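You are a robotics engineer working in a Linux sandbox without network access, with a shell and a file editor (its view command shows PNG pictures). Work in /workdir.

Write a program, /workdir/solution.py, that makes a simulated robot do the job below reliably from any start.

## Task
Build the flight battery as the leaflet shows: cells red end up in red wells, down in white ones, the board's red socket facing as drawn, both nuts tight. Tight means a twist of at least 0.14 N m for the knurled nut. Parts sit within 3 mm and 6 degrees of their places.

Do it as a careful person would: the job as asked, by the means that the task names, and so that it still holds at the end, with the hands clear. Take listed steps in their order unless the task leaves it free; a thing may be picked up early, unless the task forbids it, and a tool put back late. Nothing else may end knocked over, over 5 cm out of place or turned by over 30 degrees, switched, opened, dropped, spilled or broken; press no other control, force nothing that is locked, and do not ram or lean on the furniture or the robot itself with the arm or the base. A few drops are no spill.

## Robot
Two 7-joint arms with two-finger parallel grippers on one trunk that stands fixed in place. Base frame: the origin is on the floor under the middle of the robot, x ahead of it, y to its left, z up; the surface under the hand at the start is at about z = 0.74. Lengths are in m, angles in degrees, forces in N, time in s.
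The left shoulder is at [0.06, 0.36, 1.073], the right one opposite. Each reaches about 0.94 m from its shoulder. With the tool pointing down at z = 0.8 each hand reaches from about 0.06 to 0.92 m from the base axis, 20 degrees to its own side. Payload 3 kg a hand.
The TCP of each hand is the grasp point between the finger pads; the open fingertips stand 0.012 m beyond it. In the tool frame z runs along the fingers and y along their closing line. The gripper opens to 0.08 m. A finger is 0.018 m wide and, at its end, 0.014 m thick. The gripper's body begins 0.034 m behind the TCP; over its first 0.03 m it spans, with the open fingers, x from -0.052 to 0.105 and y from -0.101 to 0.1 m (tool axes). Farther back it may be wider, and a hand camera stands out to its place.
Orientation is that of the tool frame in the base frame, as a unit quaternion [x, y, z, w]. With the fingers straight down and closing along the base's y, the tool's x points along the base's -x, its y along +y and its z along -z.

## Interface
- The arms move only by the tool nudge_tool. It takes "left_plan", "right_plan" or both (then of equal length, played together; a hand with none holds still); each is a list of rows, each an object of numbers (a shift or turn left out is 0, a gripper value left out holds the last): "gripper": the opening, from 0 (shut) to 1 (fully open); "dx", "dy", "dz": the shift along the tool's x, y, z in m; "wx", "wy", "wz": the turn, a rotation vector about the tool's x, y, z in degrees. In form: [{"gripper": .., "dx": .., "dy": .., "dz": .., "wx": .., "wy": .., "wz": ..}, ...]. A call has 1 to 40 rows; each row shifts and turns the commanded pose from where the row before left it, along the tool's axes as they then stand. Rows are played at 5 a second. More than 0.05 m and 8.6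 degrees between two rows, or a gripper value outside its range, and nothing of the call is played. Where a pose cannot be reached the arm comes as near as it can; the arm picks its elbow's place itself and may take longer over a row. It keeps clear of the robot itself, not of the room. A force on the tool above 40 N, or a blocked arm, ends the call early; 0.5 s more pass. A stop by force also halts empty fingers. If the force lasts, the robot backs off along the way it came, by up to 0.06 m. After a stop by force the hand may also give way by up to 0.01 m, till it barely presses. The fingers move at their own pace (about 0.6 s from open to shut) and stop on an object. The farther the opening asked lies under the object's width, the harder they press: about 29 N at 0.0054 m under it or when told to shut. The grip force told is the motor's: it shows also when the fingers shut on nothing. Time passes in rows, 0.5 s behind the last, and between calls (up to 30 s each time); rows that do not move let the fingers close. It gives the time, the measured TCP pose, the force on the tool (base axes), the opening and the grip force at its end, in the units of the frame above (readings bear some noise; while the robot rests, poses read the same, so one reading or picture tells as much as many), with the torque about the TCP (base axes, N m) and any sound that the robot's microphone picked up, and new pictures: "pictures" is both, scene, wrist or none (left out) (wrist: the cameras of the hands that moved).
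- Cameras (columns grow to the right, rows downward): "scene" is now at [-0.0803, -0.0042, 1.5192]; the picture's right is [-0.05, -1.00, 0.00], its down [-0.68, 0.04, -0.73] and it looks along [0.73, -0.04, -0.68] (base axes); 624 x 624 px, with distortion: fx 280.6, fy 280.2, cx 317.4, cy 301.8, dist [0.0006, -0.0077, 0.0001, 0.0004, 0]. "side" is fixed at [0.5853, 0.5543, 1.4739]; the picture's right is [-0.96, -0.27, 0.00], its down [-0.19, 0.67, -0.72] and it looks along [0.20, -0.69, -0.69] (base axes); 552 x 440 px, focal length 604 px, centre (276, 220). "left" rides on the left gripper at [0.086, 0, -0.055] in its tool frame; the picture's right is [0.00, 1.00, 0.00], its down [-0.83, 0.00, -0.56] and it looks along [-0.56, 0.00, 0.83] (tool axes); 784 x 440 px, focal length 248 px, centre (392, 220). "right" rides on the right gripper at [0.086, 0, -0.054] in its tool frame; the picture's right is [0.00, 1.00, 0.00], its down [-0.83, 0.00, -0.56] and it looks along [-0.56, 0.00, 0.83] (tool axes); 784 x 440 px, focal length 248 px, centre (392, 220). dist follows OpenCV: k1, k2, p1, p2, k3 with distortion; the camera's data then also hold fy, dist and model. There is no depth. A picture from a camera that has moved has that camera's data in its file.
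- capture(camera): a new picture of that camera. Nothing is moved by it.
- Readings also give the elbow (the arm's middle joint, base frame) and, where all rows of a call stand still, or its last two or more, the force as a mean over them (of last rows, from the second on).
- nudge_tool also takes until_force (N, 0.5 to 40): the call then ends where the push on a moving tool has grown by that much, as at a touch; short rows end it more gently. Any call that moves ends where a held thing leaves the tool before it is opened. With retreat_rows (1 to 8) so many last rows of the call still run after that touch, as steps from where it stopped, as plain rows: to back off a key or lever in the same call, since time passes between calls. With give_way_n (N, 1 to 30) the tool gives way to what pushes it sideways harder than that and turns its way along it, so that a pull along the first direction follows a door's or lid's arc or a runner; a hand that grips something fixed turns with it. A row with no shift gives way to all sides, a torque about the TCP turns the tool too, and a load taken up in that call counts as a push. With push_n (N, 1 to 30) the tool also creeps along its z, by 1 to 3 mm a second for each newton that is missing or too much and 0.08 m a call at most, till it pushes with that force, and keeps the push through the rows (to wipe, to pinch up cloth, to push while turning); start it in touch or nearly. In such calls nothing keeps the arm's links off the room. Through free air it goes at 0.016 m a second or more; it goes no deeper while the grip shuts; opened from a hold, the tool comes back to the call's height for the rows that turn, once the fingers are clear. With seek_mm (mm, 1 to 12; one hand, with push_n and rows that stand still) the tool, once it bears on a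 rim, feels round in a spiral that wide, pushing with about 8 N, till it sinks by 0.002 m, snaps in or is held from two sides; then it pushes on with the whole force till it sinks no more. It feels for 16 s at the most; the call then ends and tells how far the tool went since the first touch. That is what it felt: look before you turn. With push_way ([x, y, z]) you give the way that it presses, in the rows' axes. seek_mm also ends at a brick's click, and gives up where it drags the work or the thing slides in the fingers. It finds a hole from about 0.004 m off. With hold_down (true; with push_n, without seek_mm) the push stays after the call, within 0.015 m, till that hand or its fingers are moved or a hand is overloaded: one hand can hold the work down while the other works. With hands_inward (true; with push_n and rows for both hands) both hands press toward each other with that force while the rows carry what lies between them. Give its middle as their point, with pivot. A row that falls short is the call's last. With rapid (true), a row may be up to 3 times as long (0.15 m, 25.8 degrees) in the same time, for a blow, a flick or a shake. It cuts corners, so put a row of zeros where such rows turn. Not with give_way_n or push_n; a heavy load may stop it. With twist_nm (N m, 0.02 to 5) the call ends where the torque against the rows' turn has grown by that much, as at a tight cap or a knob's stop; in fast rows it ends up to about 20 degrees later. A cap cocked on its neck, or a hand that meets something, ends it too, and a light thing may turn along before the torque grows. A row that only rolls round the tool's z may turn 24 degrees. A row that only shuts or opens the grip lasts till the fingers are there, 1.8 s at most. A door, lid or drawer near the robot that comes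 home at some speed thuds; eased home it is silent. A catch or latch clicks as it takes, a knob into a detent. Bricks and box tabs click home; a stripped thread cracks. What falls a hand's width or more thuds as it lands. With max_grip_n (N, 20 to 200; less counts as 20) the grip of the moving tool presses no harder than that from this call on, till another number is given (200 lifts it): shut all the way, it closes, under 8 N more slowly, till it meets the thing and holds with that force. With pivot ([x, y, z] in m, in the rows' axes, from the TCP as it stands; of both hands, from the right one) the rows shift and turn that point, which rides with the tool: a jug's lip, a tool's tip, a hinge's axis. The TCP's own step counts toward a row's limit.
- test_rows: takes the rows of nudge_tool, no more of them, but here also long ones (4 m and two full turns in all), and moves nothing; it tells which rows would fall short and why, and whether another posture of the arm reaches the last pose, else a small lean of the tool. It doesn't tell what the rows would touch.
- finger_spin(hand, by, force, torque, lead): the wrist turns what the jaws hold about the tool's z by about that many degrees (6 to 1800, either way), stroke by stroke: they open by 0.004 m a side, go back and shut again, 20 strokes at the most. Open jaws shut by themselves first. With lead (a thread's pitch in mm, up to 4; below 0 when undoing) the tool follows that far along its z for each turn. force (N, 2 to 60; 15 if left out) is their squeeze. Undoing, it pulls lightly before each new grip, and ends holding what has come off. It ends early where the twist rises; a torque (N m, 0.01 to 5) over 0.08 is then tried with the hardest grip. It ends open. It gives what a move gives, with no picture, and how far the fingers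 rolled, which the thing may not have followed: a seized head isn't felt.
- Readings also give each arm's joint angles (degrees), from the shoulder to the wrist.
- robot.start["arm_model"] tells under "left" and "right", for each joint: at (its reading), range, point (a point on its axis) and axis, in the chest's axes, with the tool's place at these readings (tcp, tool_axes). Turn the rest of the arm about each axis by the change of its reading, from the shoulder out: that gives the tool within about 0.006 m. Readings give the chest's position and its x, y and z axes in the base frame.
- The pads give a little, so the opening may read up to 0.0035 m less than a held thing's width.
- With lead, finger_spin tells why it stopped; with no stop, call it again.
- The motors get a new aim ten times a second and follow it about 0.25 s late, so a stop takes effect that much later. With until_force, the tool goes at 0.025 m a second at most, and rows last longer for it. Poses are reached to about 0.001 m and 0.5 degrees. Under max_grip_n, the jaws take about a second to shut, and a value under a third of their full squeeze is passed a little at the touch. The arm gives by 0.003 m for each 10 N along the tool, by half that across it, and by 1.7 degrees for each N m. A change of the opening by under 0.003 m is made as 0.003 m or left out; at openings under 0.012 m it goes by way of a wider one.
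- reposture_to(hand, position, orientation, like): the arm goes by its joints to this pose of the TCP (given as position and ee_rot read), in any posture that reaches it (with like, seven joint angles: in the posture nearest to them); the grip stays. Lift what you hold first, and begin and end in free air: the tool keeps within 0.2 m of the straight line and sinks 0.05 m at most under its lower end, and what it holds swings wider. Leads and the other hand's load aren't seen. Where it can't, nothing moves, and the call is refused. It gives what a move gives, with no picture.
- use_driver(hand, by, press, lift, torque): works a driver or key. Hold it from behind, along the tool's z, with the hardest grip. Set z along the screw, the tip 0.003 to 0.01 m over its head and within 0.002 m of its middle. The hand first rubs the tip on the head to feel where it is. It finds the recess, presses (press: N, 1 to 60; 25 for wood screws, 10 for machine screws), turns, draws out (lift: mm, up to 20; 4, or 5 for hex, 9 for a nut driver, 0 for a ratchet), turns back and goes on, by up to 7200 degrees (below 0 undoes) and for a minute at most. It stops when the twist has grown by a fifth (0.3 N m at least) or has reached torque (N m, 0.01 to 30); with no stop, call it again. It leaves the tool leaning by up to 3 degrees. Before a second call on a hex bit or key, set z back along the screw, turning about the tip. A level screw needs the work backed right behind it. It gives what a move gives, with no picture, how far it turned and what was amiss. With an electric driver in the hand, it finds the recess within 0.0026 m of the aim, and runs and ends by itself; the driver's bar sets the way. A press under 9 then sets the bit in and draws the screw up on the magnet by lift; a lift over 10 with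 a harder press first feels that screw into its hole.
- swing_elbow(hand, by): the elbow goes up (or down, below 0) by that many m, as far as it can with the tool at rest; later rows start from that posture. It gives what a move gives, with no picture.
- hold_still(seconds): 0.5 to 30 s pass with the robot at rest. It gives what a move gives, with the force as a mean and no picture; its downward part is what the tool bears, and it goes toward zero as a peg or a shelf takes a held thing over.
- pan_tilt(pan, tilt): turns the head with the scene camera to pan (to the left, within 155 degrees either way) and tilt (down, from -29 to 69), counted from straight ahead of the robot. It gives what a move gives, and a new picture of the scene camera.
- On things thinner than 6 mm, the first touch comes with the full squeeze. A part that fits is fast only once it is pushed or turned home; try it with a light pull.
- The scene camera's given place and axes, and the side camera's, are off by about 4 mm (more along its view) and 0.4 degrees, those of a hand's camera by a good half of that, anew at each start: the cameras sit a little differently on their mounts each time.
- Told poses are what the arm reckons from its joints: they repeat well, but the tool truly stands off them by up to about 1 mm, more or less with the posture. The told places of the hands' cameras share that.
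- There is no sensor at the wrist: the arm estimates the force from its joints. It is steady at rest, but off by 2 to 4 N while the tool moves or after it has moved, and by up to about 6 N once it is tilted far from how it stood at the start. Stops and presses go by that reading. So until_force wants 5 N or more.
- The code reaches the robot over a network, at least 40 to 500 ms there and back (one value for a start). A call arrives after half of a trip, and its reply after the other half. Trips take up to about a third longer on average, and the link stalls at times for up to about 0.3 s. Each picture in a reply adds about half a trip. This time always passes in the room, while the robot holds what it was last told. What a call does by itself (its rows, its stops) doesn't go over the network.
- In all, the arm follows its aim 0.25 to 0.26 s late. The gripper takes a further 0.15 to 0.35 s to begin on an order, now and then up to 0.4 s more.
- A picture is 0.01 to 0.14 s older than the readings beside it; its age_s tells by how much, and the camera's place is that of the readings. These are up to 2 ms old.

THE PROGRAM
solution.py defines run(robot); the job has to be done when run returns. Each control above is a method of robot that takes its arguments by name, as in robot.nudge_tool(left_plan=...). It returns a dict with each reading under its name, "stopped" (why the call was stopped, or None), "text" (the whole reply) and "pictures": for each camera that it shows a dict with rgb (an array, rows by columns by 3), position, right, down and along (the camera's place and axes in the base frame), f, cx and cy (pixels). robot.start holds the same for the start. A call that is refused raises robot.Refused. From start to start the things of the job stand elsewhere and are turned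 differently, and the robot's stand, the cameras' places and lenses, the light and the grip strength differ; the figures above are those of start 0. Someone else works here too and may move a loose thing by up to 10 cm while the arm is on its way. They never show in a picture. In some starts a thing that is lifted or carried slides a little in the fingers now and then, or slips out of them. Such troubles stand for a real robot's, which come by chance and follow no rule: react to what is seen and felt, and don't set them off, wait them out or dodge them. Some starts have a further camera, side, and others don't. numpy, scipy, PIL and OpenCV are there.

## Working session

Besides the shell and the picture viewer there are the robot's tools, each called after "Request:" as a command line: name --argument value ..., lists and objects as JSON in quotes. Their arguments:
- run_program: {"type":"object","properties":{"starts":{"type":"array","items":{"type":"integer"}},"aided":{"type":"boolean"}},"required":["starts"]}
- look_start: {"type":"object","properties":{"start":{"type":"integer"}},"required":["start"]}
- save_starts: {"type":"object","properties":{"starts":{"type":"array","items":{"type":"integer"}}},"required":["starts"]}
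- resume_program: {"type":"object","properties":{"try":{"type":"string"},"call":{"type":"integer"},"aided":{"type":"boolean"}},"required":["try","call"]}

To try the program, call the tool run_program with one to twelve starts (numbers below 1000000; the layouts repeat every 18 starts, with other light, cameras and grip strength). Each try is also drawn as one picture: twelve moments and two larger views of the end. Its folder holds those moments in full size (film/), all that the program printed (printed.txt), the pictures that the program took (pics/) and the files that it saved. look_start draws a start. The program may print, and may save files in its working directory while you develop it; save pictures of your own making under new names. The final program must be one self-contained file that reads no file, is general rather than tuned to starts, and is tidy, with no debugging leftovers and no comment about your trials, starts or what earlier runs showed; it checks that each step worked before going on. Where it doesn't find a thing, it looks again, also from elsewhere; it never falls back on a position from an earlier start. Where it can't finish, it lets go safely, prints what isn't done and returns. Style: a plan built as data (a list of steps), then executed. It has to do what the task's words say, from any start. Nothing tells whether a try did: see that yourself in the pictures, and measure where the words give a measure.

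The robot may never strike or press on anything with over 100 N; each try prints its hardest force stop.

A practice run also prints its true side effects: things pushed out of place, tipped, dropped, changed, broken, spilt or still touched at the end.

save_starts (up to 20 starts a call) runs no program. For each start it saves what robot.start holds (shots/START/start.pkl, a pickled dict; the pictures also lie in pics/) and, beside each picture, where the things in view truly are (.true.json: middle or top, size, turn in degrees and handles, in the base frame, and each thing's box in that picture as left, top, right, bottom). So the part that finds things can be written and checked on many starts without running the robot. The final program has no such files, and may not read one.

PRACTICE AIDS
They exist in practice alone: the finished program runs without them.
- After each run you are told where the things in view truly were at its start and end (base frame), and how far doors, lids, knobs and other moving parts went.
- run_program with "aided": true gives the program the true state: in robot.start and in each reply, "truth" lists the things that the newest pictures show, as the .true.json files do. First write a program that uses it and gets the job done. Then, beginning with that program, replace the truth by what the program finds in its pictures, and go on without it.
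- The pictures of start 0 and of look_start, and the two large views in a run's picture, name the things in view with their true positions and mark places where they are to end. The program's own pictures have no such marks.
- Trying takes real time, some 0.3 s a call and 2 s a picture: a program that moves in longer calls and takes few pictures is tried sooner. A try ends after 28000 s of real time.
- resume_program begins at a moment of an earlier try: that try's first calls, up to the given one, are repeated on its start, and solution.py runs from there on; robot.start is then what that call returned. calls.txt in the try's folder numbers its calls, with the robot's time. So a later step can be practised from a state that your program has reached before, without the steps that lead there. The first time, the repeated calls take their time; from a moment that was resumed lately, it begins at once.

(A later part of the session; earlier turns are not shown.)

```bash
cd /workdir; ls; ls src dev runs | head -150; wc -l src/*.py; awk 'length>115 {print FILENAME": "FNR": "length}' src/*.py
```

```text
dev
pics
runs
shots
solution.py
src
start0
view
dev:
allstarts.py
base0.py
base1.py
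build.sh
cal.py
collect.py
data.py
e1.py
e2.py
e3.py
e4.py
e5.py
e6.py
e7.py
e8.py
ed.py
explore1.py
fcal.py
lib.py
logger.py
mont.py
n.sh
nutlib.py
resume.py
rim.py
rim2.py
src_v1
st.py
survey_exp.py
t1.py
t10.py
t11.py
t12.py
t13.py
t14.py
t15.py
t2.py
t20.py
t21.py
t22.py
t23.py
t24.py
t25.py
t26.py
t27.py
t28.py
t29.py
t3.py
t30.py
t31.py
t32.py
t33.py
t34.py
t35.py
t36.py
t37.py
t38.py
t39.py
t4.py
t40.py
t41.py
t42.py
t43.py
t44.py
t45.py
t46.py
t47.py
t48.py
t49.py
t5.py
t50.py
t51.py
t52.py
t53.py
t54.py
t55.py
t56.py
t57.py
t58.py
t59.py
t6.py
t60.py
t61.py
t62.py
t63.py
t64.py
t65.py
t7.py
t8.py
t9.py
vt.py
wrap.py

runs:
001_start0
003_start1
004_start12
005_start12
006_start12
007_start12
008_start12
009_start12
010_start12
011_start12
012_start12
013_start12
014_start12
015_start30
016_start36
016_start37
016_start38
016_start39
016_start40
016_start41
016_start42
016_start43
016_start44
017_start45
017_start46
017_start47
017_start48
017_start49
017_start50
017_start51
017_start52
017_start53
018_start12
019_start1
019_start2
019_start3
019_start4
020_start10
020_start11
020_start13
020_start14
020_start15
020_start16
020_start17
020_start5
020_start6
020_start7
020_start8
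020_start9
021_start12
021_start2
022_start12
022_start2
023_start12
024_start2
   91 src/a_geometry.py
  234 src/b_models.py
  335 src/c_vision.py
  282 src/d_bench.py
  118 src/e_arms.py
  277 src/f_planning.py
  429 src/g_job.py
   66 src/h_plan.py
 1832 total
src/b_models.py: 198: 116
src/d_bench.py: 242: 118
src/d_bench.py: 244: 118
src/f_planning.py: 217: 117
```

```bash
cd /workdir; cat src/a_geometry.py src/b_models.py
```

```text
"""Builds the flight battery: six cells, the spacer, the board and two nuts.

The parts are found with the hand cameras by fitting simple solid models to
the pictures. Poses are 4 x 4 matrices in the base frame, lengths are in
metres and angles in degrees; the sizes of models are given in millimetres.
"""
import contextlib
import copy
import functools
import itertools
from dataclasses import dataclass, field, replace

import cv2
import numpy as np
from scipy import ndimage
from scipy.spatial.transform import Rotation

MM = 0.001
HANDS = ("left", "right")
TABLE = 0.74


# ---------------------------------------------------------------- geometry

def pose(position=(0, 0, 0), rotation=np.eye(3)):
    matrix = np.eye(4)
    matrix[:3, :3], matrix[:3, 3] = rotation, position
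    return matrix


def shift(x=0.0, y=0.0, z=0.0):
    return pose((x, y, z))


def rotated(vector):
    """The turn by a rotation vector in degrees."""
    return pose(rotation=cv2.Rodrigues(np.radians(vector))[0])


def turn(axis, degrees):
    return rotated(np.eye(3)["xyz".index(axis)] * degrees)


def inverse(frame):
    return pose(-frame[:3, :3].T @ frame[:3, 3], frame[:3, :3].T)


def apply(frame, points):
    return np.asarray(points) @ frame[:3, :3].T + frame[:3, 3]


def unit(vectors):
    return vectors / np.maximum(np.linalg.norm(vectors, axis=-1, keepdims=True), 1e-12)


def wrap(degrees):
    return (degrees + 180) % 360 - 180


def heading(vector):
    return np.degrees(np.arctan2(vector[1], vector[0]))


def distance(a, b):
    return np.linalg.norm(a[:3, 3] - b[:3, 3])


def rotation_between(a, b):
    """Rotation vector in degrees, in the axes of a, that turns a into b."""
    return Rotation.from_matrix(a[:3, :3].T @ b[:3, :3]).as_rotvec(degrees=True)


def angle_between(a, b):
    return np.linalg.norm(rotation_between(a, b))


def flat(x, y, z, yaw=0.0):
    return shift(x, y, z) @ turn("z", yaw)


def raised(frame, by):
    return shift(z=by) @ frame


def lifted(frame, level):
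    return raised(frame, max(level - frame[2, 3], 0))


def downward(position, yaw=0.0, pitch=0.0):
    """Tool pose with the fingers down; a positive pitch leans them toward the camera."""
    return flat(*position, yaw) @ turn("y", 180 + pitch)


# ------------------------------------------------------------------ models

@dataclass(frozen=True)
class Solid:
    """An upright prism whose outline is a rounded rectangle, in millimetres.

    colour names what its edges are found by. Of a "body" the silhouette is
    used, of a "plate" or a "ring" the top edge, and of a "lit" top the edge
    against its shaded flank; a "hole" is a gap in that colour.
    """
    x: float
    y: float
    length: float
    width: float
    corner: float
    low: float
    high: float
    colour: str = ""
    kind: str = "body"

    @property
    def filled(self):
        return self.kind != "hole"

    def outside(self, points):
        """Signed distance of points from the outline, seen from above."""
        inner = np.array([self.length, self.width]) / 2 - self.corner
        q = np.abs(points[..., :2] - (self.x, self.y)) - inner
        return np.linalg.norm(np.maximum(q, 0), axis=-1) + np.minimum(q.max(-1), 0) - self.corner

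    def gap(self, points):
        """Signed distance of points from the solid."""
        beside = self.outside(points)
        beyond = np.maximum(self.low - points[..., 2], points[..., 2] - self.high)
        return np.hypot(beside.clip(0), beyond.clip(0)) + np.maximum(beside, beyond).clip(max=0)

    def outline(self, spacing=2.5):
        """Points around the outline and their outward normals."""
        a, b = self.length / 2 - self.corner, self.width / 2 - self.corner
        points, normals = [], []
        for quarter, (along, across) in enumerate([(b, a), (a, b)] * 2):
            out = turn("z", 90 * quarter)[:2, :2]
            count = round(2 * along / spacing)
            for t in (np.arange(count) + 0.5) / max(count, 1):
                points.append(out @ (across + self.corner, (2 * t - 1) * along))
                normals.append(out[:, 0])
            count = max(round(self.corner * np.pi / 2 / spacing), 5) if self.corner else 0
            for t in (np.arange(count) + 0.5) / max(count, 1):
                normal = out @ (np.cos(t * np.pi / 2), np.sin(t * np.pi / 2))
                points.append(out @ (across, along) + self.corner * normal)
                normals.append(normal)
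        return np.array(points) + (self.x, self.y), np.array(normals)

    def edges(self, eye):
        """Edge points as seen from the eye, their tangents, and the way out of the colour."""
        points, normals = cached_outline(self)
        facing = ((eye[:2] - points) * normals).sum(1) > 0
        outward = np.c_[normals, np.zeros(len(normals))] * (-1 if self.kind == "hole" else 1)
        tangents = np.cross((0, 0, 1), outward)
        top = np.c_[points, np.full(len(points), self.high)]
        if self.kind == "lit":
            return top[facing], tangents[facing], outward[facing]
        if self.kind != "body":
            return top, tangents, outward
        foot = np.c_[points, np.full(len(points), self.low)]
        upper, lower = facing != (eye[2] > self.high), facing != (eye[2] < self.low)
        parts = [(top[upper], tangents[upper], outward[upper] + (0, 0, 1)),
                 (foot[lower], tangents[lower], outward[lower] - (0, 0, 1))]
        if self.length == self.width == 2 * self.corner:
            toward = eye[:2] - (self.x, self.y)
            spread = np.arccos(min(self.corner / np.linalg.norm(toward), 1))
            heights = np.arange(self.low + 1.5, self.high - 1, 2.0)
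            for angle in np.radians(heading(toward)) + np.array([-spread, spread]):
                out = np.tile((np.cos(angle), np.sin(angle), 0), (len(heights), 1))
                line = out * self.corner + (self.x, self.y, 0) + np.outer(heights, (0, 0, 1))
                parts.append((line, np.tile((0, 0, 1.0), (len(heights), 1)), out))
        return tuple(np.vstack(column) for column in zip(*parts))

    def hides(self, points, eye, margin):
        """Which points lie behind or inside this solid as seen from the eye."""
        middle = np.array([self.x, self.y, (self.low + self.high) / 2])
        half = np.array([self.length, self.width, self.high - self.low]) / 2 + margin
        ray = eye - points
        ray[np.abs(ray) < 1e-9] = 1e-9
        a, b = (middle - half - points) / ray, (middle + half - points) / ray
        enter, leave = np.minimum(a, b).max(1).clip(0), np.maximum(a, b).min(1)
        halfway = points + ray * ((enter + leave) / 2)[:, None]
        return (enter < np.minimum(leave, 1)) & (self.outside(halfway) < margin)

    def placed(self, frame):
        """The solid in another frame, in which it still stands upright and square."""
        x, y, z = np.round(apply(frame, (self.x * MM, self.y * MM, 0)) / MM, 1)
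        low, high = sorted(z + np.sign(frame[2, 2]) * np.array([self.low, self.high]))
        return replace(self, x=x, y=y, low=low, high=high)

    def corners(self, margin=0.0):
        return np.array([(self.x + a * (self.length / 2 + margin), self.y + b * (self.width / 2 + margin), z)
                         for a in (-1, 1) for b in (-1, 1) for z in (self.low - margin, self.high + margin)])


cached_outline = functools.lru_cache(maxsize=None)(Solid.outline)


def disc(x, y, diameter, low, high, colour="", kind="body"):
    return Solid(x, y, diameter, diameter, diameter / 2, low, high, colour, kind)


STUDS, STUD_TOP = (-48.0, 48.0), 80.0
WELLS = {(x, y): "red" if (x == 0) == (y > 0) else "white" for y in (-17.5, 17.5) for x in (-24.0, 0.0, 24.0)}
WELL_TOP, WELL_FLOOR = 22.6, 4.7
PLATE = 4.2             # the thickness of the base's plate and of the cell holder's
CELL_END, CELL_WIDTH = 32.5, 18.0
SPACER_SEAT, BOARD_SEAT = 60.0, 71.2
NUT_SEAT, THREAD_START, NUT_HEIGHT, NUT_WIDTH = 73.2, 77.5, 13.0, 19.7

BASE = (Solid(0, 0, 117.4, 73.4, 0, 0, PLATE, "green", "plate"), Solid(0, 0, 72, 58, 11, PLATE, 21),
        *(disc(x, y, 23.5, 21, WELL_TOP, colour, "ring") for (x, y), colour in WELLS.items()),
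        *(disc(x, 0, 4, PLATE, STUD_TOP) for x in STUDS))
CELL = (disc(0, 0, 18, -32, 20.4, "blue"), disc(0, 0, 18.2, 20.4, 31.5, "red"),
        disc(0, 0, 7.4, 32.1, 32.1, "red", "hole"), disc(0, 0, 14.5, -32.2, -32.2, "blue", "hole"))
SPACER = (Solid(0, 0, 71.8, 58, 9.5, 9.8, 11.4, "amber"), Solid(0, 0, 114, 20, 8.3, 9.8, 11.4, "amber"),
          *(disc(x, y, 24, 0.6, 9.8, "amber") for x, y in WELLS),
          *(disc(x, 0, 16, 0.3, 9.8, "amber") for x in STUDS),
          *(disc(x, y, 12.3, 11.4, 11.4, "amber", "hole") for x, y in WELLS),
          *(disc(x, 0, 5.3, 11.4, 11.4, "amber", "hole") for x in STUDS))
SPACER_FROM_BELOW = (*(solid for solid in SPACER if solid.filled),
                     *(disc(x, y, 19, 0.5, 0.5, "amber", "hole") for x, y in WELLS),
                     *(disc(x, 0, 5.3, 0.2, 0.2, "amber", "hole") for x in STUDS))
BOARD = (Solid(0, 0, 72, 57.6, 9.5, 0, 2, "green"), Solid(0, 0, 113.6, 19, 8, 0, 2, "green"),
         Solid(0, 0, 24.6, 16, 0, 2, 16.5, "amber"), Solid(0, -25.6, 19.8, 5.4, 0, 2, 8.1, "red"),
         *(disc(x, y, 6.8, 2.3, 2.3, "green", "hole") for x, y in WELLS),
         *(disc(x, 0, 5.3, 2, 2, "green", "hole") for x in STUDS))
NUT = (disc(0, 0, NUT_WIDTH, 0, NUT_HEIGHT, "white", "lit"), disc(0, 0, 4.5, 0, NUT_HEIGHT, "white", "hole"))
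VEILED = (BASE[0], Solid(0, 0, 72, 58, 9, PLATE, 75), Solid(0, 0, 116, 20, 9, 60, 90))    # a pack, however full
SLEEVE = (disc(0, 0, 24, 0, 12),)     # one of the cell holder's, above its plate


@functools.lru_cache(maxsize=None)
def surface(solids):
    """Points on the faces and flanks of a model, in metres."""
    points = []
    for solid in solids:
        if solid.filled:
            rim, middle = solid.outline(4.0)[0], np.array([solid.x, solid.y])
            face = np.vstack([rim, (rim[::3] + middle) / 2, middle])
            points += [np.c_[face, np.full(len(face), z)] for z in (solid.low, solid.high)]
            points += [np.c_[rim, np.full(len(rim), z)][::3] for z in np.arange(solid.low + 9, solid.high - 4, 9)]
    return np.vstack(points) * MM


def lowest(solids, frame):
    return min(apply(frame, solid.corners() * MM)[:, 2].min() for solid in solids)


@dataclass(frozen=True)
class Grip:
    """One way to take a resting part; the measures are in millimetres."""
    tips: float         # the height of the fingertips above the part's foot
    yaws: tuple
    opening: float
    width: float
    x: float = 0.0
    y: float = 0.0
    cost: float = 0.0
    makeshift: bool = False     # whether it only serves to take the part elsewhere
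    pitches: tuple = (0, -8, -16, -24, -32, -40, 8, 16)


@dataclass(frozen=True, eq=False)
class Rest:
    """One way in which a part can rest on the table."""
    name: str
    solids: tuple       # the part's model
    top: tuple          # what it looks like from above
    period: int         # the turn after which it looks the same; 0 if it is round
    grips: tuple
    lie: np.ndarray = field(default_factory=pose)   # the model's frame over its foot


def around_the_middle(tips):
    """Grips on the spacer or the board that leave its middle to the other hand."""
    across = (Grip(tips, (0, 180), 72, 58, x, makeshift=True) for x in (-26, 26))
    along = (Grip(tips, (yaw,), 80, 72, 0, y, 6, True) for yaw, y in ((90, -24.5), (270, 24.5)))
    return *across, *along


ALL_ROUND = tuple(range(0, 360, 15))
BY_THE_TOP = (Grip(46, ALL_ROUND, 28, CELL_WIDTH),)
BY_AN_END = tuple(Grip(tips, (yaw,), opening, CELL_WIDTH, x, 0, cost) for yaw, x in ((0, -21), (180, 21))
                  for tips, opening, cost in ((3, 36, 0), (5.5, 27, 4)))
ANYHOW = (*(Grip(5, (0, 180), 26, CELL_WIDTH, x, 0, 0, True) for x in (-30, -14, -7, 0, 7, 14, 30)),
          *(Grip(tips, (90, 270), 75, 2 * CELL_END, 0, 0, tips, True) for tips in (4, 8)))
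LYING = Rest("cell", CELL, (Solid(-6, 0, 53, 18, 0, 0, 10, "blue"), Solid(26.5, 0, 12, 18, 0, 0, 10, "red")), 360,
             BY_AN_END + ANYHOW, shift(z=CELL_WIDTH / 2 * MM) @ turn("y", 90))
OVERTURNED = (
    Rest("spacer", SPACER_FROM_BELOW, SPACER[:2], 180, around_the_middle(2.5), shift(z=11.4 * MM) @ turn("x", 180)),
    Rest("board", BOARD, tuple(replace(solid, high=16.5) for solid in BOARD[:2]), 180, around_the_middle(10),
         shift(z=16.5 * MM) @ turn("x", 180)),
)
RESTS = (
    Rest("base", BASE, BASE, 360, tuple(Grip(48, ALL_ROUND, 28, 4, x) for x in STUDS)),
    Rest("cell", CELL, (disc(0, 0, 18, 0, 65, "red"), disc(0, 0, 7, 0, 65, "red", "hole")), 0,
         BY_THE_TOP, shift(z=CELL_END * MM)),
    Rest("cell", CELL, (disc(0, 0, 18, 0, 65, "blue"), disc(0, 0, 13, 0, 65, "blue", "hole")), 0,
         BY_THE_TOP, shift(z=CELL_END * MM) @ turn("x", 180)),
    LYING,
    Rest("spacer", SPACER, SPACER[:2], 180,
         (Grip(2.5, (0, 180), 72, 58), Grip(2, (90,), 80, 72, 0, -24.5, 6), Grip(2, (270,), 80, 72, 0, 24.5, 6))),
    Rest("board", BOARD, BOARD[:4], 360, (Grip(5, (90, 270), 38, 24), Grip(10, (0, 180), 30, 16, cost=3))),
    Rest("nut", NUT, (), 0, (Grip(3.5, ALL_ROUND, 34, NUT_WIDTH),)),
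)
ON_RIM = Rest("nut", NUT, (Solid(1.5, 0, 10, 15, 0, 0, 17, "white"), Solid(-5, 0, 3.2, 5, 0, 0, 17, "white")), 360,
              tuple(Grip(4, (yaw,), opening, NUT_WIDTH, 4, 0, cost, True, (pitch,))
                    for yaw, pitch in ((180, -24), (0, 45)) for opening, cost in ((38, 0), (27, 4))),
              shift(-NUT_HEIGHT / 2 * MM, 0, NUT_WIDTH / 2 * MM) @ turn("y", 90))
CATCHES = {     # how the other hand takes a part over; the tips are counted from the model's origin
    "cell": Grip(CELL_END - 19, tuple(range(0, 360, 10)), 40, CELL_WIDTH),
    "spacer": Grip(2.5, (0, 180), 74, 58),
    "board": Grip(10, (0, 180), 34, 16),
}
KIT = {"base": 1, "cell": 6, "spacer": 1, "board": 1, "nut": 2}


def finger_solids(opening):
    """The fingers in the tool's frame."""
    half = opening / MM / 2
    return tuple(Solid(0, side * (half + thick / 2), 18, thick, 0, low, high)
                 for side in (-1, 1) for thick, low, high in ((14, -9, 12), (20, -21, -9), (27, -34, -21)))


HAND_BODY = (Solid(0, 0, 54, 202, 10, -100, -34), Solid(-40, 0, 24, 32, 0, -87, -42),
             Solid(91, 0, 34, 30, 0, -100, -49), Solid(50, 0, 50, 40, 0, -100, -60), disc(0, 0, 110, -290, -100))
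```

```bash
cd /workdir; cat src/c_vision.py
```

```text
# ------------------------------------------------------------------ vision

FULL_COLOUR = {"green": 0.05, "red": 0.12, "amber": 0.12, "blue": 0.08}
FREE_ROWS = 404     # the hand's body fills the rows of a picture below this


class View:
    """A hand camera's picture, with the pose it was taken from."""

    def __init__(self, picture, tool, mount, opening, balance):
        self.tool, self.opening = tool, opening
        self.eye = tool @ mount
        self.focus = picture["f"]
        self.centre = np.array([picture["cx"], picture["cy"]]) - 0.5
        self.rgb = np.minimum(picture["rgb"][:FREE_ROWS] * balance, 255 * balance.min()).astype(np.float32)
        self.in_front = [(finger_solids(opening), tool)]
        self.layers, self.mask = {}, None

    def behind(self, things):
        """The same view with these things, given as solids with their pose, standing in front of all else."""
        view = copy.copy(self)
        view.in_front, view.mask = self.in_front + things, None
        return view

    def project(self, points):
        local = apply(inverse(self.eye), points)
        return self.centre + self.focus * local[..., :2] / np.maximum(local[..., 2:], 1e-3)

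    def within(self, pixels, border=3):
        return ((pixels > border) & (pixels < np.array(self.rgb.shape[1::-1]) - 1 - border)).all(-1)

    def amount(self, colour):
        """How much of the colour each pixel holds, in grey levels."""
        if colour not in self.layers:
            r, g, b = cv2.split(self.rgb)
            self.layers[colour] = np.maximum(0, {
                "green": lambda: g - np.maximum(r, b),
                "red": lambda: r - g - np.abs(g - b),
                "amber": lambda: np.minimum(r, g) - b,
                "blue": lambda: b - np.maximum(r, g),
                "black": lambda: 255 - (r + g + b) / 3,
                "white": lambda: np.minimum(np.minimum(r, g), b),
            }[colour]())
        return self.layers[colour]

    def share(self, colour):
        """From 0 where a pixel lacks the colour to 1 where it plainly has it."""
        return (self.amount(colour) / (sum(cv2.split(self.rgb)) + 30) / FULL_COLOUR[colour]).clip(0, 1)

    def sample(self, layer, pixels):
        pixels = pixels.astype(np.float32)
        return cv2.remap(layer, pixels[..., 0], pixels[..., 1], cv2.INTER_LINEAR,
                         borderMode=cv2.BORDER_REPLICATE)

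    def open_pixels(self):
        """1 where the fingers, and what they hold, leave the picture free."""
        if self.mask is None:
            self.mask = np.ones(self.rgb.shape[:2], np.float32)
            for solids, frame in self.in_front:
                for solid in solids:
                    corners = self.project(apply(frame, solid.corners(1.5) * MM)).round().astype(np.int32)
                    cv2.fillConvexPoly(self.mask, cv2.convexHull(corners), 0)
        return self.mask

    def from_above(self, layer, points):
        """The layer's values at a grid of points, and where the view has any."""
        pixels = self.project(points)
        return self.sample(layer, pixels), self.within(pixels) * (self.sample(self.open_pixels(), pixels) > 0.99)

    def hidden(self, points, things, margin):
        """Which points the things, given as solids with their pose, hide from this view."""
        hidden = np.zeros(len(points), bool)
        for solids, frame in things:
            back = inverse(frame)
            local, eye = apply(back, points) / MM, apply(back, self.eye[:3, 3]) / MM
            for solid in solids:
                if solid.filled:
                    hidden |= solid.hides(local, eye, margin)
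        return hidden


def visible_edges(view, solids, frame, others=()):
    """The model's edges that the view can show: points, tangents, ways out and colours."""
    eye = apply(inverse(frame), view.eye[:3, 3]) / MM
    found = {number: solid.edges(eye) for number, solid in enumerate(solids) if solid.colour}
    points, tangents, outward = (np.vstack(column) for column in zip(*found.values()))
    owners = np.repeat(list(found), [len(edges[0]) for edges in found.values()])
    colours, filled = (np.array(column)[owners] for column in zip(*((s.colour, s.filled) for s in solids)))
    world, toward = apply(frame, points * MM), unit(eye - points)
    keep = view.within(view.project(world)) & ~view.hidden(world, [*view.in_front, *others], 1.0)
    for number, solid in enumerate(solids):
        if solid.filled:
            # An edge is lost behind any solid, and also in front of one of its own colour.
            depth = np.where(filled & (colours == solid.colour), -150, 0.1)
            beside = points + 0.3 * outward + depth[:, None] * toward
            keep[keep] = (owners[keep] == number) | ~solid.hides(beside[keep], eye, 0.0)
    return points[keep] * MM, tangents[keep], outward[keep], colours[keep]


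def match_edges(view, frame, edges, reach):
    """Seeks each edge across itself: its normal in the picture, its offset, and whether it showed."""
    points, tangents, outward, colours = edges
    pixels = view.project(apply(frame, points))
    along = unit(view.project(apply(frame, points + 1e-4 * tangents)) - pixels)
    normals = along[:, ::-1] * (1, -1)
    out = view.project(apply(frame, points + 1e-4 * outward)) - pixels
    normals *= np.sign((out * normals).sum(1))[:, None]
    steps = np.arange(-reach - 1.5, reach + 1.6, 0.5)
    lines = pixels[:, None] + steps[:, None] * normals[:, None]
    falls = np.zeros((len(points), len(steps) - 4))
    for colour in set(colours):
        mine = colours == colour
        profile = sum(view.sample(view.amount(colour), lines[mine] + side * along[mine, None])
                      for side in (-1, 0, 1)) / 3
        falls[mine] = profile[:, :-4] + profile[:, 1:-3] - profile[:, 3:-1] - profile[:, 4:]
    nearness = 1 - 0.5 * (steps[3:-3] / reach) ** 2
    best = (falls[:, 1:-1] * nearness).argmax(1) + 1
    before, peak, after = (falls[np.arange(len(best)), best + k] for k in (-1, 0, 1))
    bend = np.minimum(before - 2 * peak + after, -1e-6)
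    offsets = steps[best + 2] + (0.25 * (before - after) / bend).clip(-1, 1)
    faintest = np.where(np.isin(colours, ("white", "black")), 25, 10)
    return normals, offsets, (peak > faintest) & (peak >= np.maximum(before, after) * 0.97)


@dataclass
class Fit:
    """Where a model came to lie on the pictures."""
    pose: np.ndarray
    quality: float      # the share of the visible edges that lie where the model has them
    count: int          # how many edge points that are


def fit(views, solids, start, spread, others=(), reaches=(6, 4, 3, 2, 2), edges_of=visible_edges):
    """Moves the model onto its edges in the views.

    spread tells how far off the start may be, along the model's axes in
    millimetres and about them in degrees.
    """
    scale = np.array(spread, float) * np.repeat([MM, np.pi / 180], 3)
    frame, moved = start, np.zeros(6)
    for reach in reaches:
        slopes, offsets, seen = [], [], 0
        for view in views:
            edges = edges_of(view, solids, frame, others)
            if not len(edges[0]):
                continue
            normals, offset, showed = match_edges(view, frame, edges, reach)
            points, normals = edges[0][showed], normals[showed]
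            here = view.project(apply(frame, points))
            nudges = [np.tile(axis, (len(points), 1)) for axis in np.eye(3)]
            nudges += [np.cross(axis, points) for axis in np.eye(3)]
            slopes.append(np.column_stack([((view.project(apply(frame, points + 1e-5 * nudge)) - here)
                                            * normals).sum(1) / 1e-5 for nudge in nudges]) * scale)
            offsets.append(offset[showed])
            seen += len(showed)
        if sum(map(len, offsets)) < 6:
            return Fit(start, 0.0, 0)
        slopes, offsets = np.vstack(slopes), np.concatenate(offsets)
        step = np.zeros(6)
        for tolerance in np.linspace(reach, max(reach / 4, 0.5), 5):
            weights = 1 / (1 + ((offsets - slopes @ step) / tolerance) ** 2) ** 2
            step = np.linalg.solve(slopes.T @ (slopes * weights[:, None]) + np.eye(6),
                                   slopes.T @ (weights * offsets) - moved)
        moved += step
        change = moved * scale
        frame = start @ pose(change[:3], Rotation.from_rotvec(change[3:]).as_matrix())
    count = int((np.abs(offsets - slopes @ step) < 1.0).sum())
    return Fit(frame, count / seen, count)


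def pad_edges(view, *_):
    """The edges of the black finger pads that face the hand's camera."""
    half = view.opening / MM / 2
    front, back, top, tip = 8.9, -7.65, -5.9, 9.5
    rows = []
    for side in (-1, 1):
        rows += [((front, side * (half + 9.43), z), (0, 0, 1), (0, side, 0)) for z in np.linspace(-4, 8, 12)]
        rows += [((x, side * (half + 7.97), top), (1, 0, 0), (0, side, 0)) for x in np.linspace(-6, 7, 12)]
        for y in side * (half + np.linspace(1.5, 7, 6)):
            rows += [((front, y, tip), (0, 1, 0), (0, 0, 1)), ((back, y, top), (0, 1, 0), (-1, 0, 0))]
    points, tangents, outward = np.array(rows, float).transpose(1, 0, 2)
    return points * MM, tangents, outward, np.full(len(rows), "black")


def true_mount(view):
    """Where the camera really sits on the tool, judged by the fingers it sees; None if they don't show."""
    starts = [view.tool @ shift(0, y, z) for y in (0, -3 * MM, 3 * MM) for z in (0, -3 * MM, 3 * MM)]
    best = max((fit([view], (), start, (4, 4, 4, 0.25, 0.01, 0.25), reaches=(10, 6, 4, 2, 2), edges_of=pad_edges)
                for start in starts), key=lambda result: result.quality)
    return inverse(best.pose) @ view.eye if best.quality > 0.65 else None


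def table_grid(window, step):
    """Points on the table within a window, which is given as least and most x, then least and most y."""
    xs, ys = np.arange(window[0], window[1], step), np.arange(window[2], window[3], step)
    return np.stack(np.meshgrid(xs, ys, [TABLE], indexing="ij"), -1)[:, :, 0]


@functools.lru_cache(maxsize=None)
def stencil(top, colour, height, yaw, step):
    """Weights that respond to the colour inside the top faces at this height and to its lack beside them."""
    band = 4 * step / MM
    reach = max(np.hypot(abs(s.x) + s.length / 2, abs(s.y) + s.width / 2) for s in top) + band
    ticks = np.arange(-round(reach * MM / step), round(reach * MM / step) + 1) * step / MM
    points = np.stack(np.meshgrid(ticks, ticks, indexing="ij"), -1) @ turn("z", yaw)[:2, :2]

    def nearest(solids):
        return np.min([s.outside(points) for s in solids] + [np.full(points.shape[:2], np.inf)], 0)

    mine = [s for s in top if (s.colour, s.high) == (colour, height)]
    faces, holes = nearest([s for s in mine if s.filled]), nearest([s for s in mine if not s.filled])
    covers = nearest([s for s in top if s.filled and s.high > height])
    alike = nearest([s for s in top if s.filled and s.colour == colour])
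    inside = (faces < 0) & (holes > 0) & (covers > 0)
    if any(s.kind == "ring" for s in mine):
        inside &= faces > -3
    lacks = [area / area.sum() for area in ((faces < band) & (alike > 0), holes < 0) if area.any()]
    if inside.sum() * (step / MM) ** 2 < 70:
        return None
    return (inside / inside.sum() - sum(lacks) / len(lacks)).astype(np.float32)


def weighted_mean(values, weights):
    return (np.sum(np.multiply(values, weights), 0) / np.sum(weights, 0).clip(1e-12)).astype(np.float32)


def mean_from_above(views, layer_of, points):
    """The mean of the views' layers at a grid of points."""
    return weighted_mean(*zip(*(view.from_above(layer_of(view), points) for view in views)))


def colour_scores(views, top, points, step, yaws):
    """How well the top faces' colours are met at each grid point, for each yaw."""
    faces = {(s.colour, s.high) for s in top if s.filled and s.colour in FULL_COLOUR}
    maps = {(colour, height): mean_from_above(views, lambda view: view.share(colour), points + (0, 0, height * MM))
            for colour, height in faces}
    scores = []
    for yaw in yaws:
        stencils = {face: stencil(top, *face, yaw, step) for face in faces}
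        scores.append(np.mean([cv2.filter2D(maps[face], -1, weights)
                               for face, weights in stencils.items() if weights is not None], 0))
    return np.array(scores)


def nut_scores(views, points, step):
    """How much each grid point looks like a dark hole in a plain, bright, colourless ring."""
    ticks = np.arange(-6, 7) * step / MM
    ring = (np.abs(np.hypot(*np.meshgrid(ticks, ticks)) - 5.8) < 0.8).astype(np.uint8)
    top = points + (0, 0, NUT_HEIGHT * MM)
    scores = []
    for view in views:
        level, known = view.from_above(view.amount("white") / np.median(view.amount("white")), top)
        tint, _ = view.from_above(np.max([view.share(colour) for colour in FULL_COLOUR], 0), top)
        darkest, brightest = cv2.erode(level, ring), cv2.dilate(level, ring)
        score = (darkest - level - (brightest - darkest) / 2) / darkest.clip(0.7)
        score = score.clip(0) * cv2.erode(known.astype(np.uint8), ring) * (cv2.blur(tint, (15, 15)) < 0.3)
        scores.append(2 * cv2.dilate(score, np.ones((3, 3))) + 0.2 * score)
    return np.sort(scores, 0)[-3:].mean(0, keepdims=True)


def scan(views, rest, window, allowed, most, level=0.0):
    """Likely feet of a part that rests in the window, this high over the table; the likeliest first."""
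    step = 3 * MM if rest.period else 1.25 * MM
    points, yaws = table_grid(window, step) + (0, 0, level), range(0, rest.period or 1, 10)
    scores = colour_scores(views, rest.top, points, step, yaws) if rest.top else nut_scores(views, points, step)
    best, which = scores.max(0), scores.argmax(0)
    return [flat(*points[peak], yaws[which[peak]]) for peak in peaks(best * allowed(points), most)]


def nuts_on_rims(views, window, allowed):
    """Likely feet of nuts that stand on their rims, with scores: a lone glinting block with a stub of collar.

    The steep views tell best which way a nut faces. Where it doesn't glint in them, those square to its axis do.
    """
    def glint(view):
        white = view.amount("white")
        return ((white / (cv2.medianBlur(white.astype(np.uint8), 51) + np.float32(1)) - 1) / 0.3).clip(-0.5, 1)

    points, yaws = table_grid(window, MM), range(0, 360, 10)
    top = points + (0, 0, ON_RIM.top[0].high * MM)
    values, known = map(np.float32, zip(*(view.from_above(glint(view), top) for view in views)))
    rays = np.float32([unit(view.eye[:3, 3] - top) for view in views])
    steep = known * rays[..., 2] ** 8
    bright, around, scores = weighted_mean(values, steep), np.mgrid[-17:18, -17:18].transpose(1, 2, 0), []
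    for yaw in yaws:
        away = np.min([solid.outside(around @ turn("z", yaw)[:2, :2]) for solid in ON_RIM.top], 0)
        inside = (0.5 - away).clip(0, 1)
        beside = (away < 6) * (1 - inside)
        square = weighted_mean(values, steep * np.exp(-30 * (rays @ np.float32(turn("z", yaw)[:3, 0])) ** 2))
        scores.append(np.max([cv2.filter2D(layer, -1, inside / inside.sum() - beside / beside.sum())
                              for layer in (bright, 0.45 * square)], 0))
    ring = (np.abs(np.linalg.norm(around, axis=2) - 16) < 1).astype(np.uint8)
    alone = 1 - cv2.dilate(cv2.blur(bright, (7, 7)), ring).clip(0)
    best, which = np.max(scores, 0), np.argmax(scores, 0)
    return [(flat(*points[peak], yaws[which[peak]]), best[peak] * alone[peak])
            for peak in peaks(best * allowed(points), 80) if best[peak] * alone[peak] > 0.15]


def peaks(scores, most):
    """The indices of the highest local maxima."""
    found = np.argwhere((scores == ndimage.maximum_filter(scores, 13)) & (scores > 0.1))
    return sorted(map(tuple, found), key=lambda peak: -scores[peak])[:most]


def leaning_cells(views, window, allowed, most, known):
    """Likely poses of cells that lean any way at all: a red cap with blue next to it, of no known thing."""
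    masked = {colour: [view.behind([([s for s in solids if s.colour == colour], frame) for solids, frame in known])
                       for view in views] for colour in ("red", "blue")}

    def colour_at(colour, points):
        return mean_from_above(masked[colour], lambda view: view.share(colour), points)

    grid = table_grid(window, 3 * MM)
    points = np.array([grid + (0, 0, height * MM) for height in range(9, 100, 5)])
    red = ndimage.uniform_filter([colour_at("red", layer) * allowed(grid) for layer in points], 3)
    turns = [turn("z", yaw) @ turn("y", tilt) for yaw in range(0, 360, 8) for tilt in range(2, 180, 8)]
    poses = []
    for peak in peaks(red, most):
        bodies = points[peak] - np.array([np.outer((15, 27, 39, 51), way[:3, 2]) for way in turns]) * MM
        blue = colour_at("blue", bodies).mean(1) * (bodies[:, -1, 2] > TABLE + 4 * MM)
        if blue.max() > 0.5:
            poses.append(pose(points[peak]) @ turns[blue.argmax()] @ shift(z=-26 * MM))
    return poses


def plain_regions(view):
    """Numbers the large, even areas of a picture, such as the table top; all else is 0."""
    logs = cv2.GaussianBlur(np.log(view.rgb + 20), (0, 0), 1.0)
    slope = np.hypot(*np.gradient(logs, axis=(0, 1))).max(2)
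    plain = cv2.erode(((slope < 0.02) * view.open_pixels()).astype(np.uint8), np.ones((3, 3)))
    _, labels, stats, _ = cv2.connectedComponentsWithStats(plain, connectivity=4)
    labels *= stats[labels, cv2.CC_STAT_AREA] > 6000
    return cv2.dilate(labels.astype(np.float32), np.ones((5, 5)))
```

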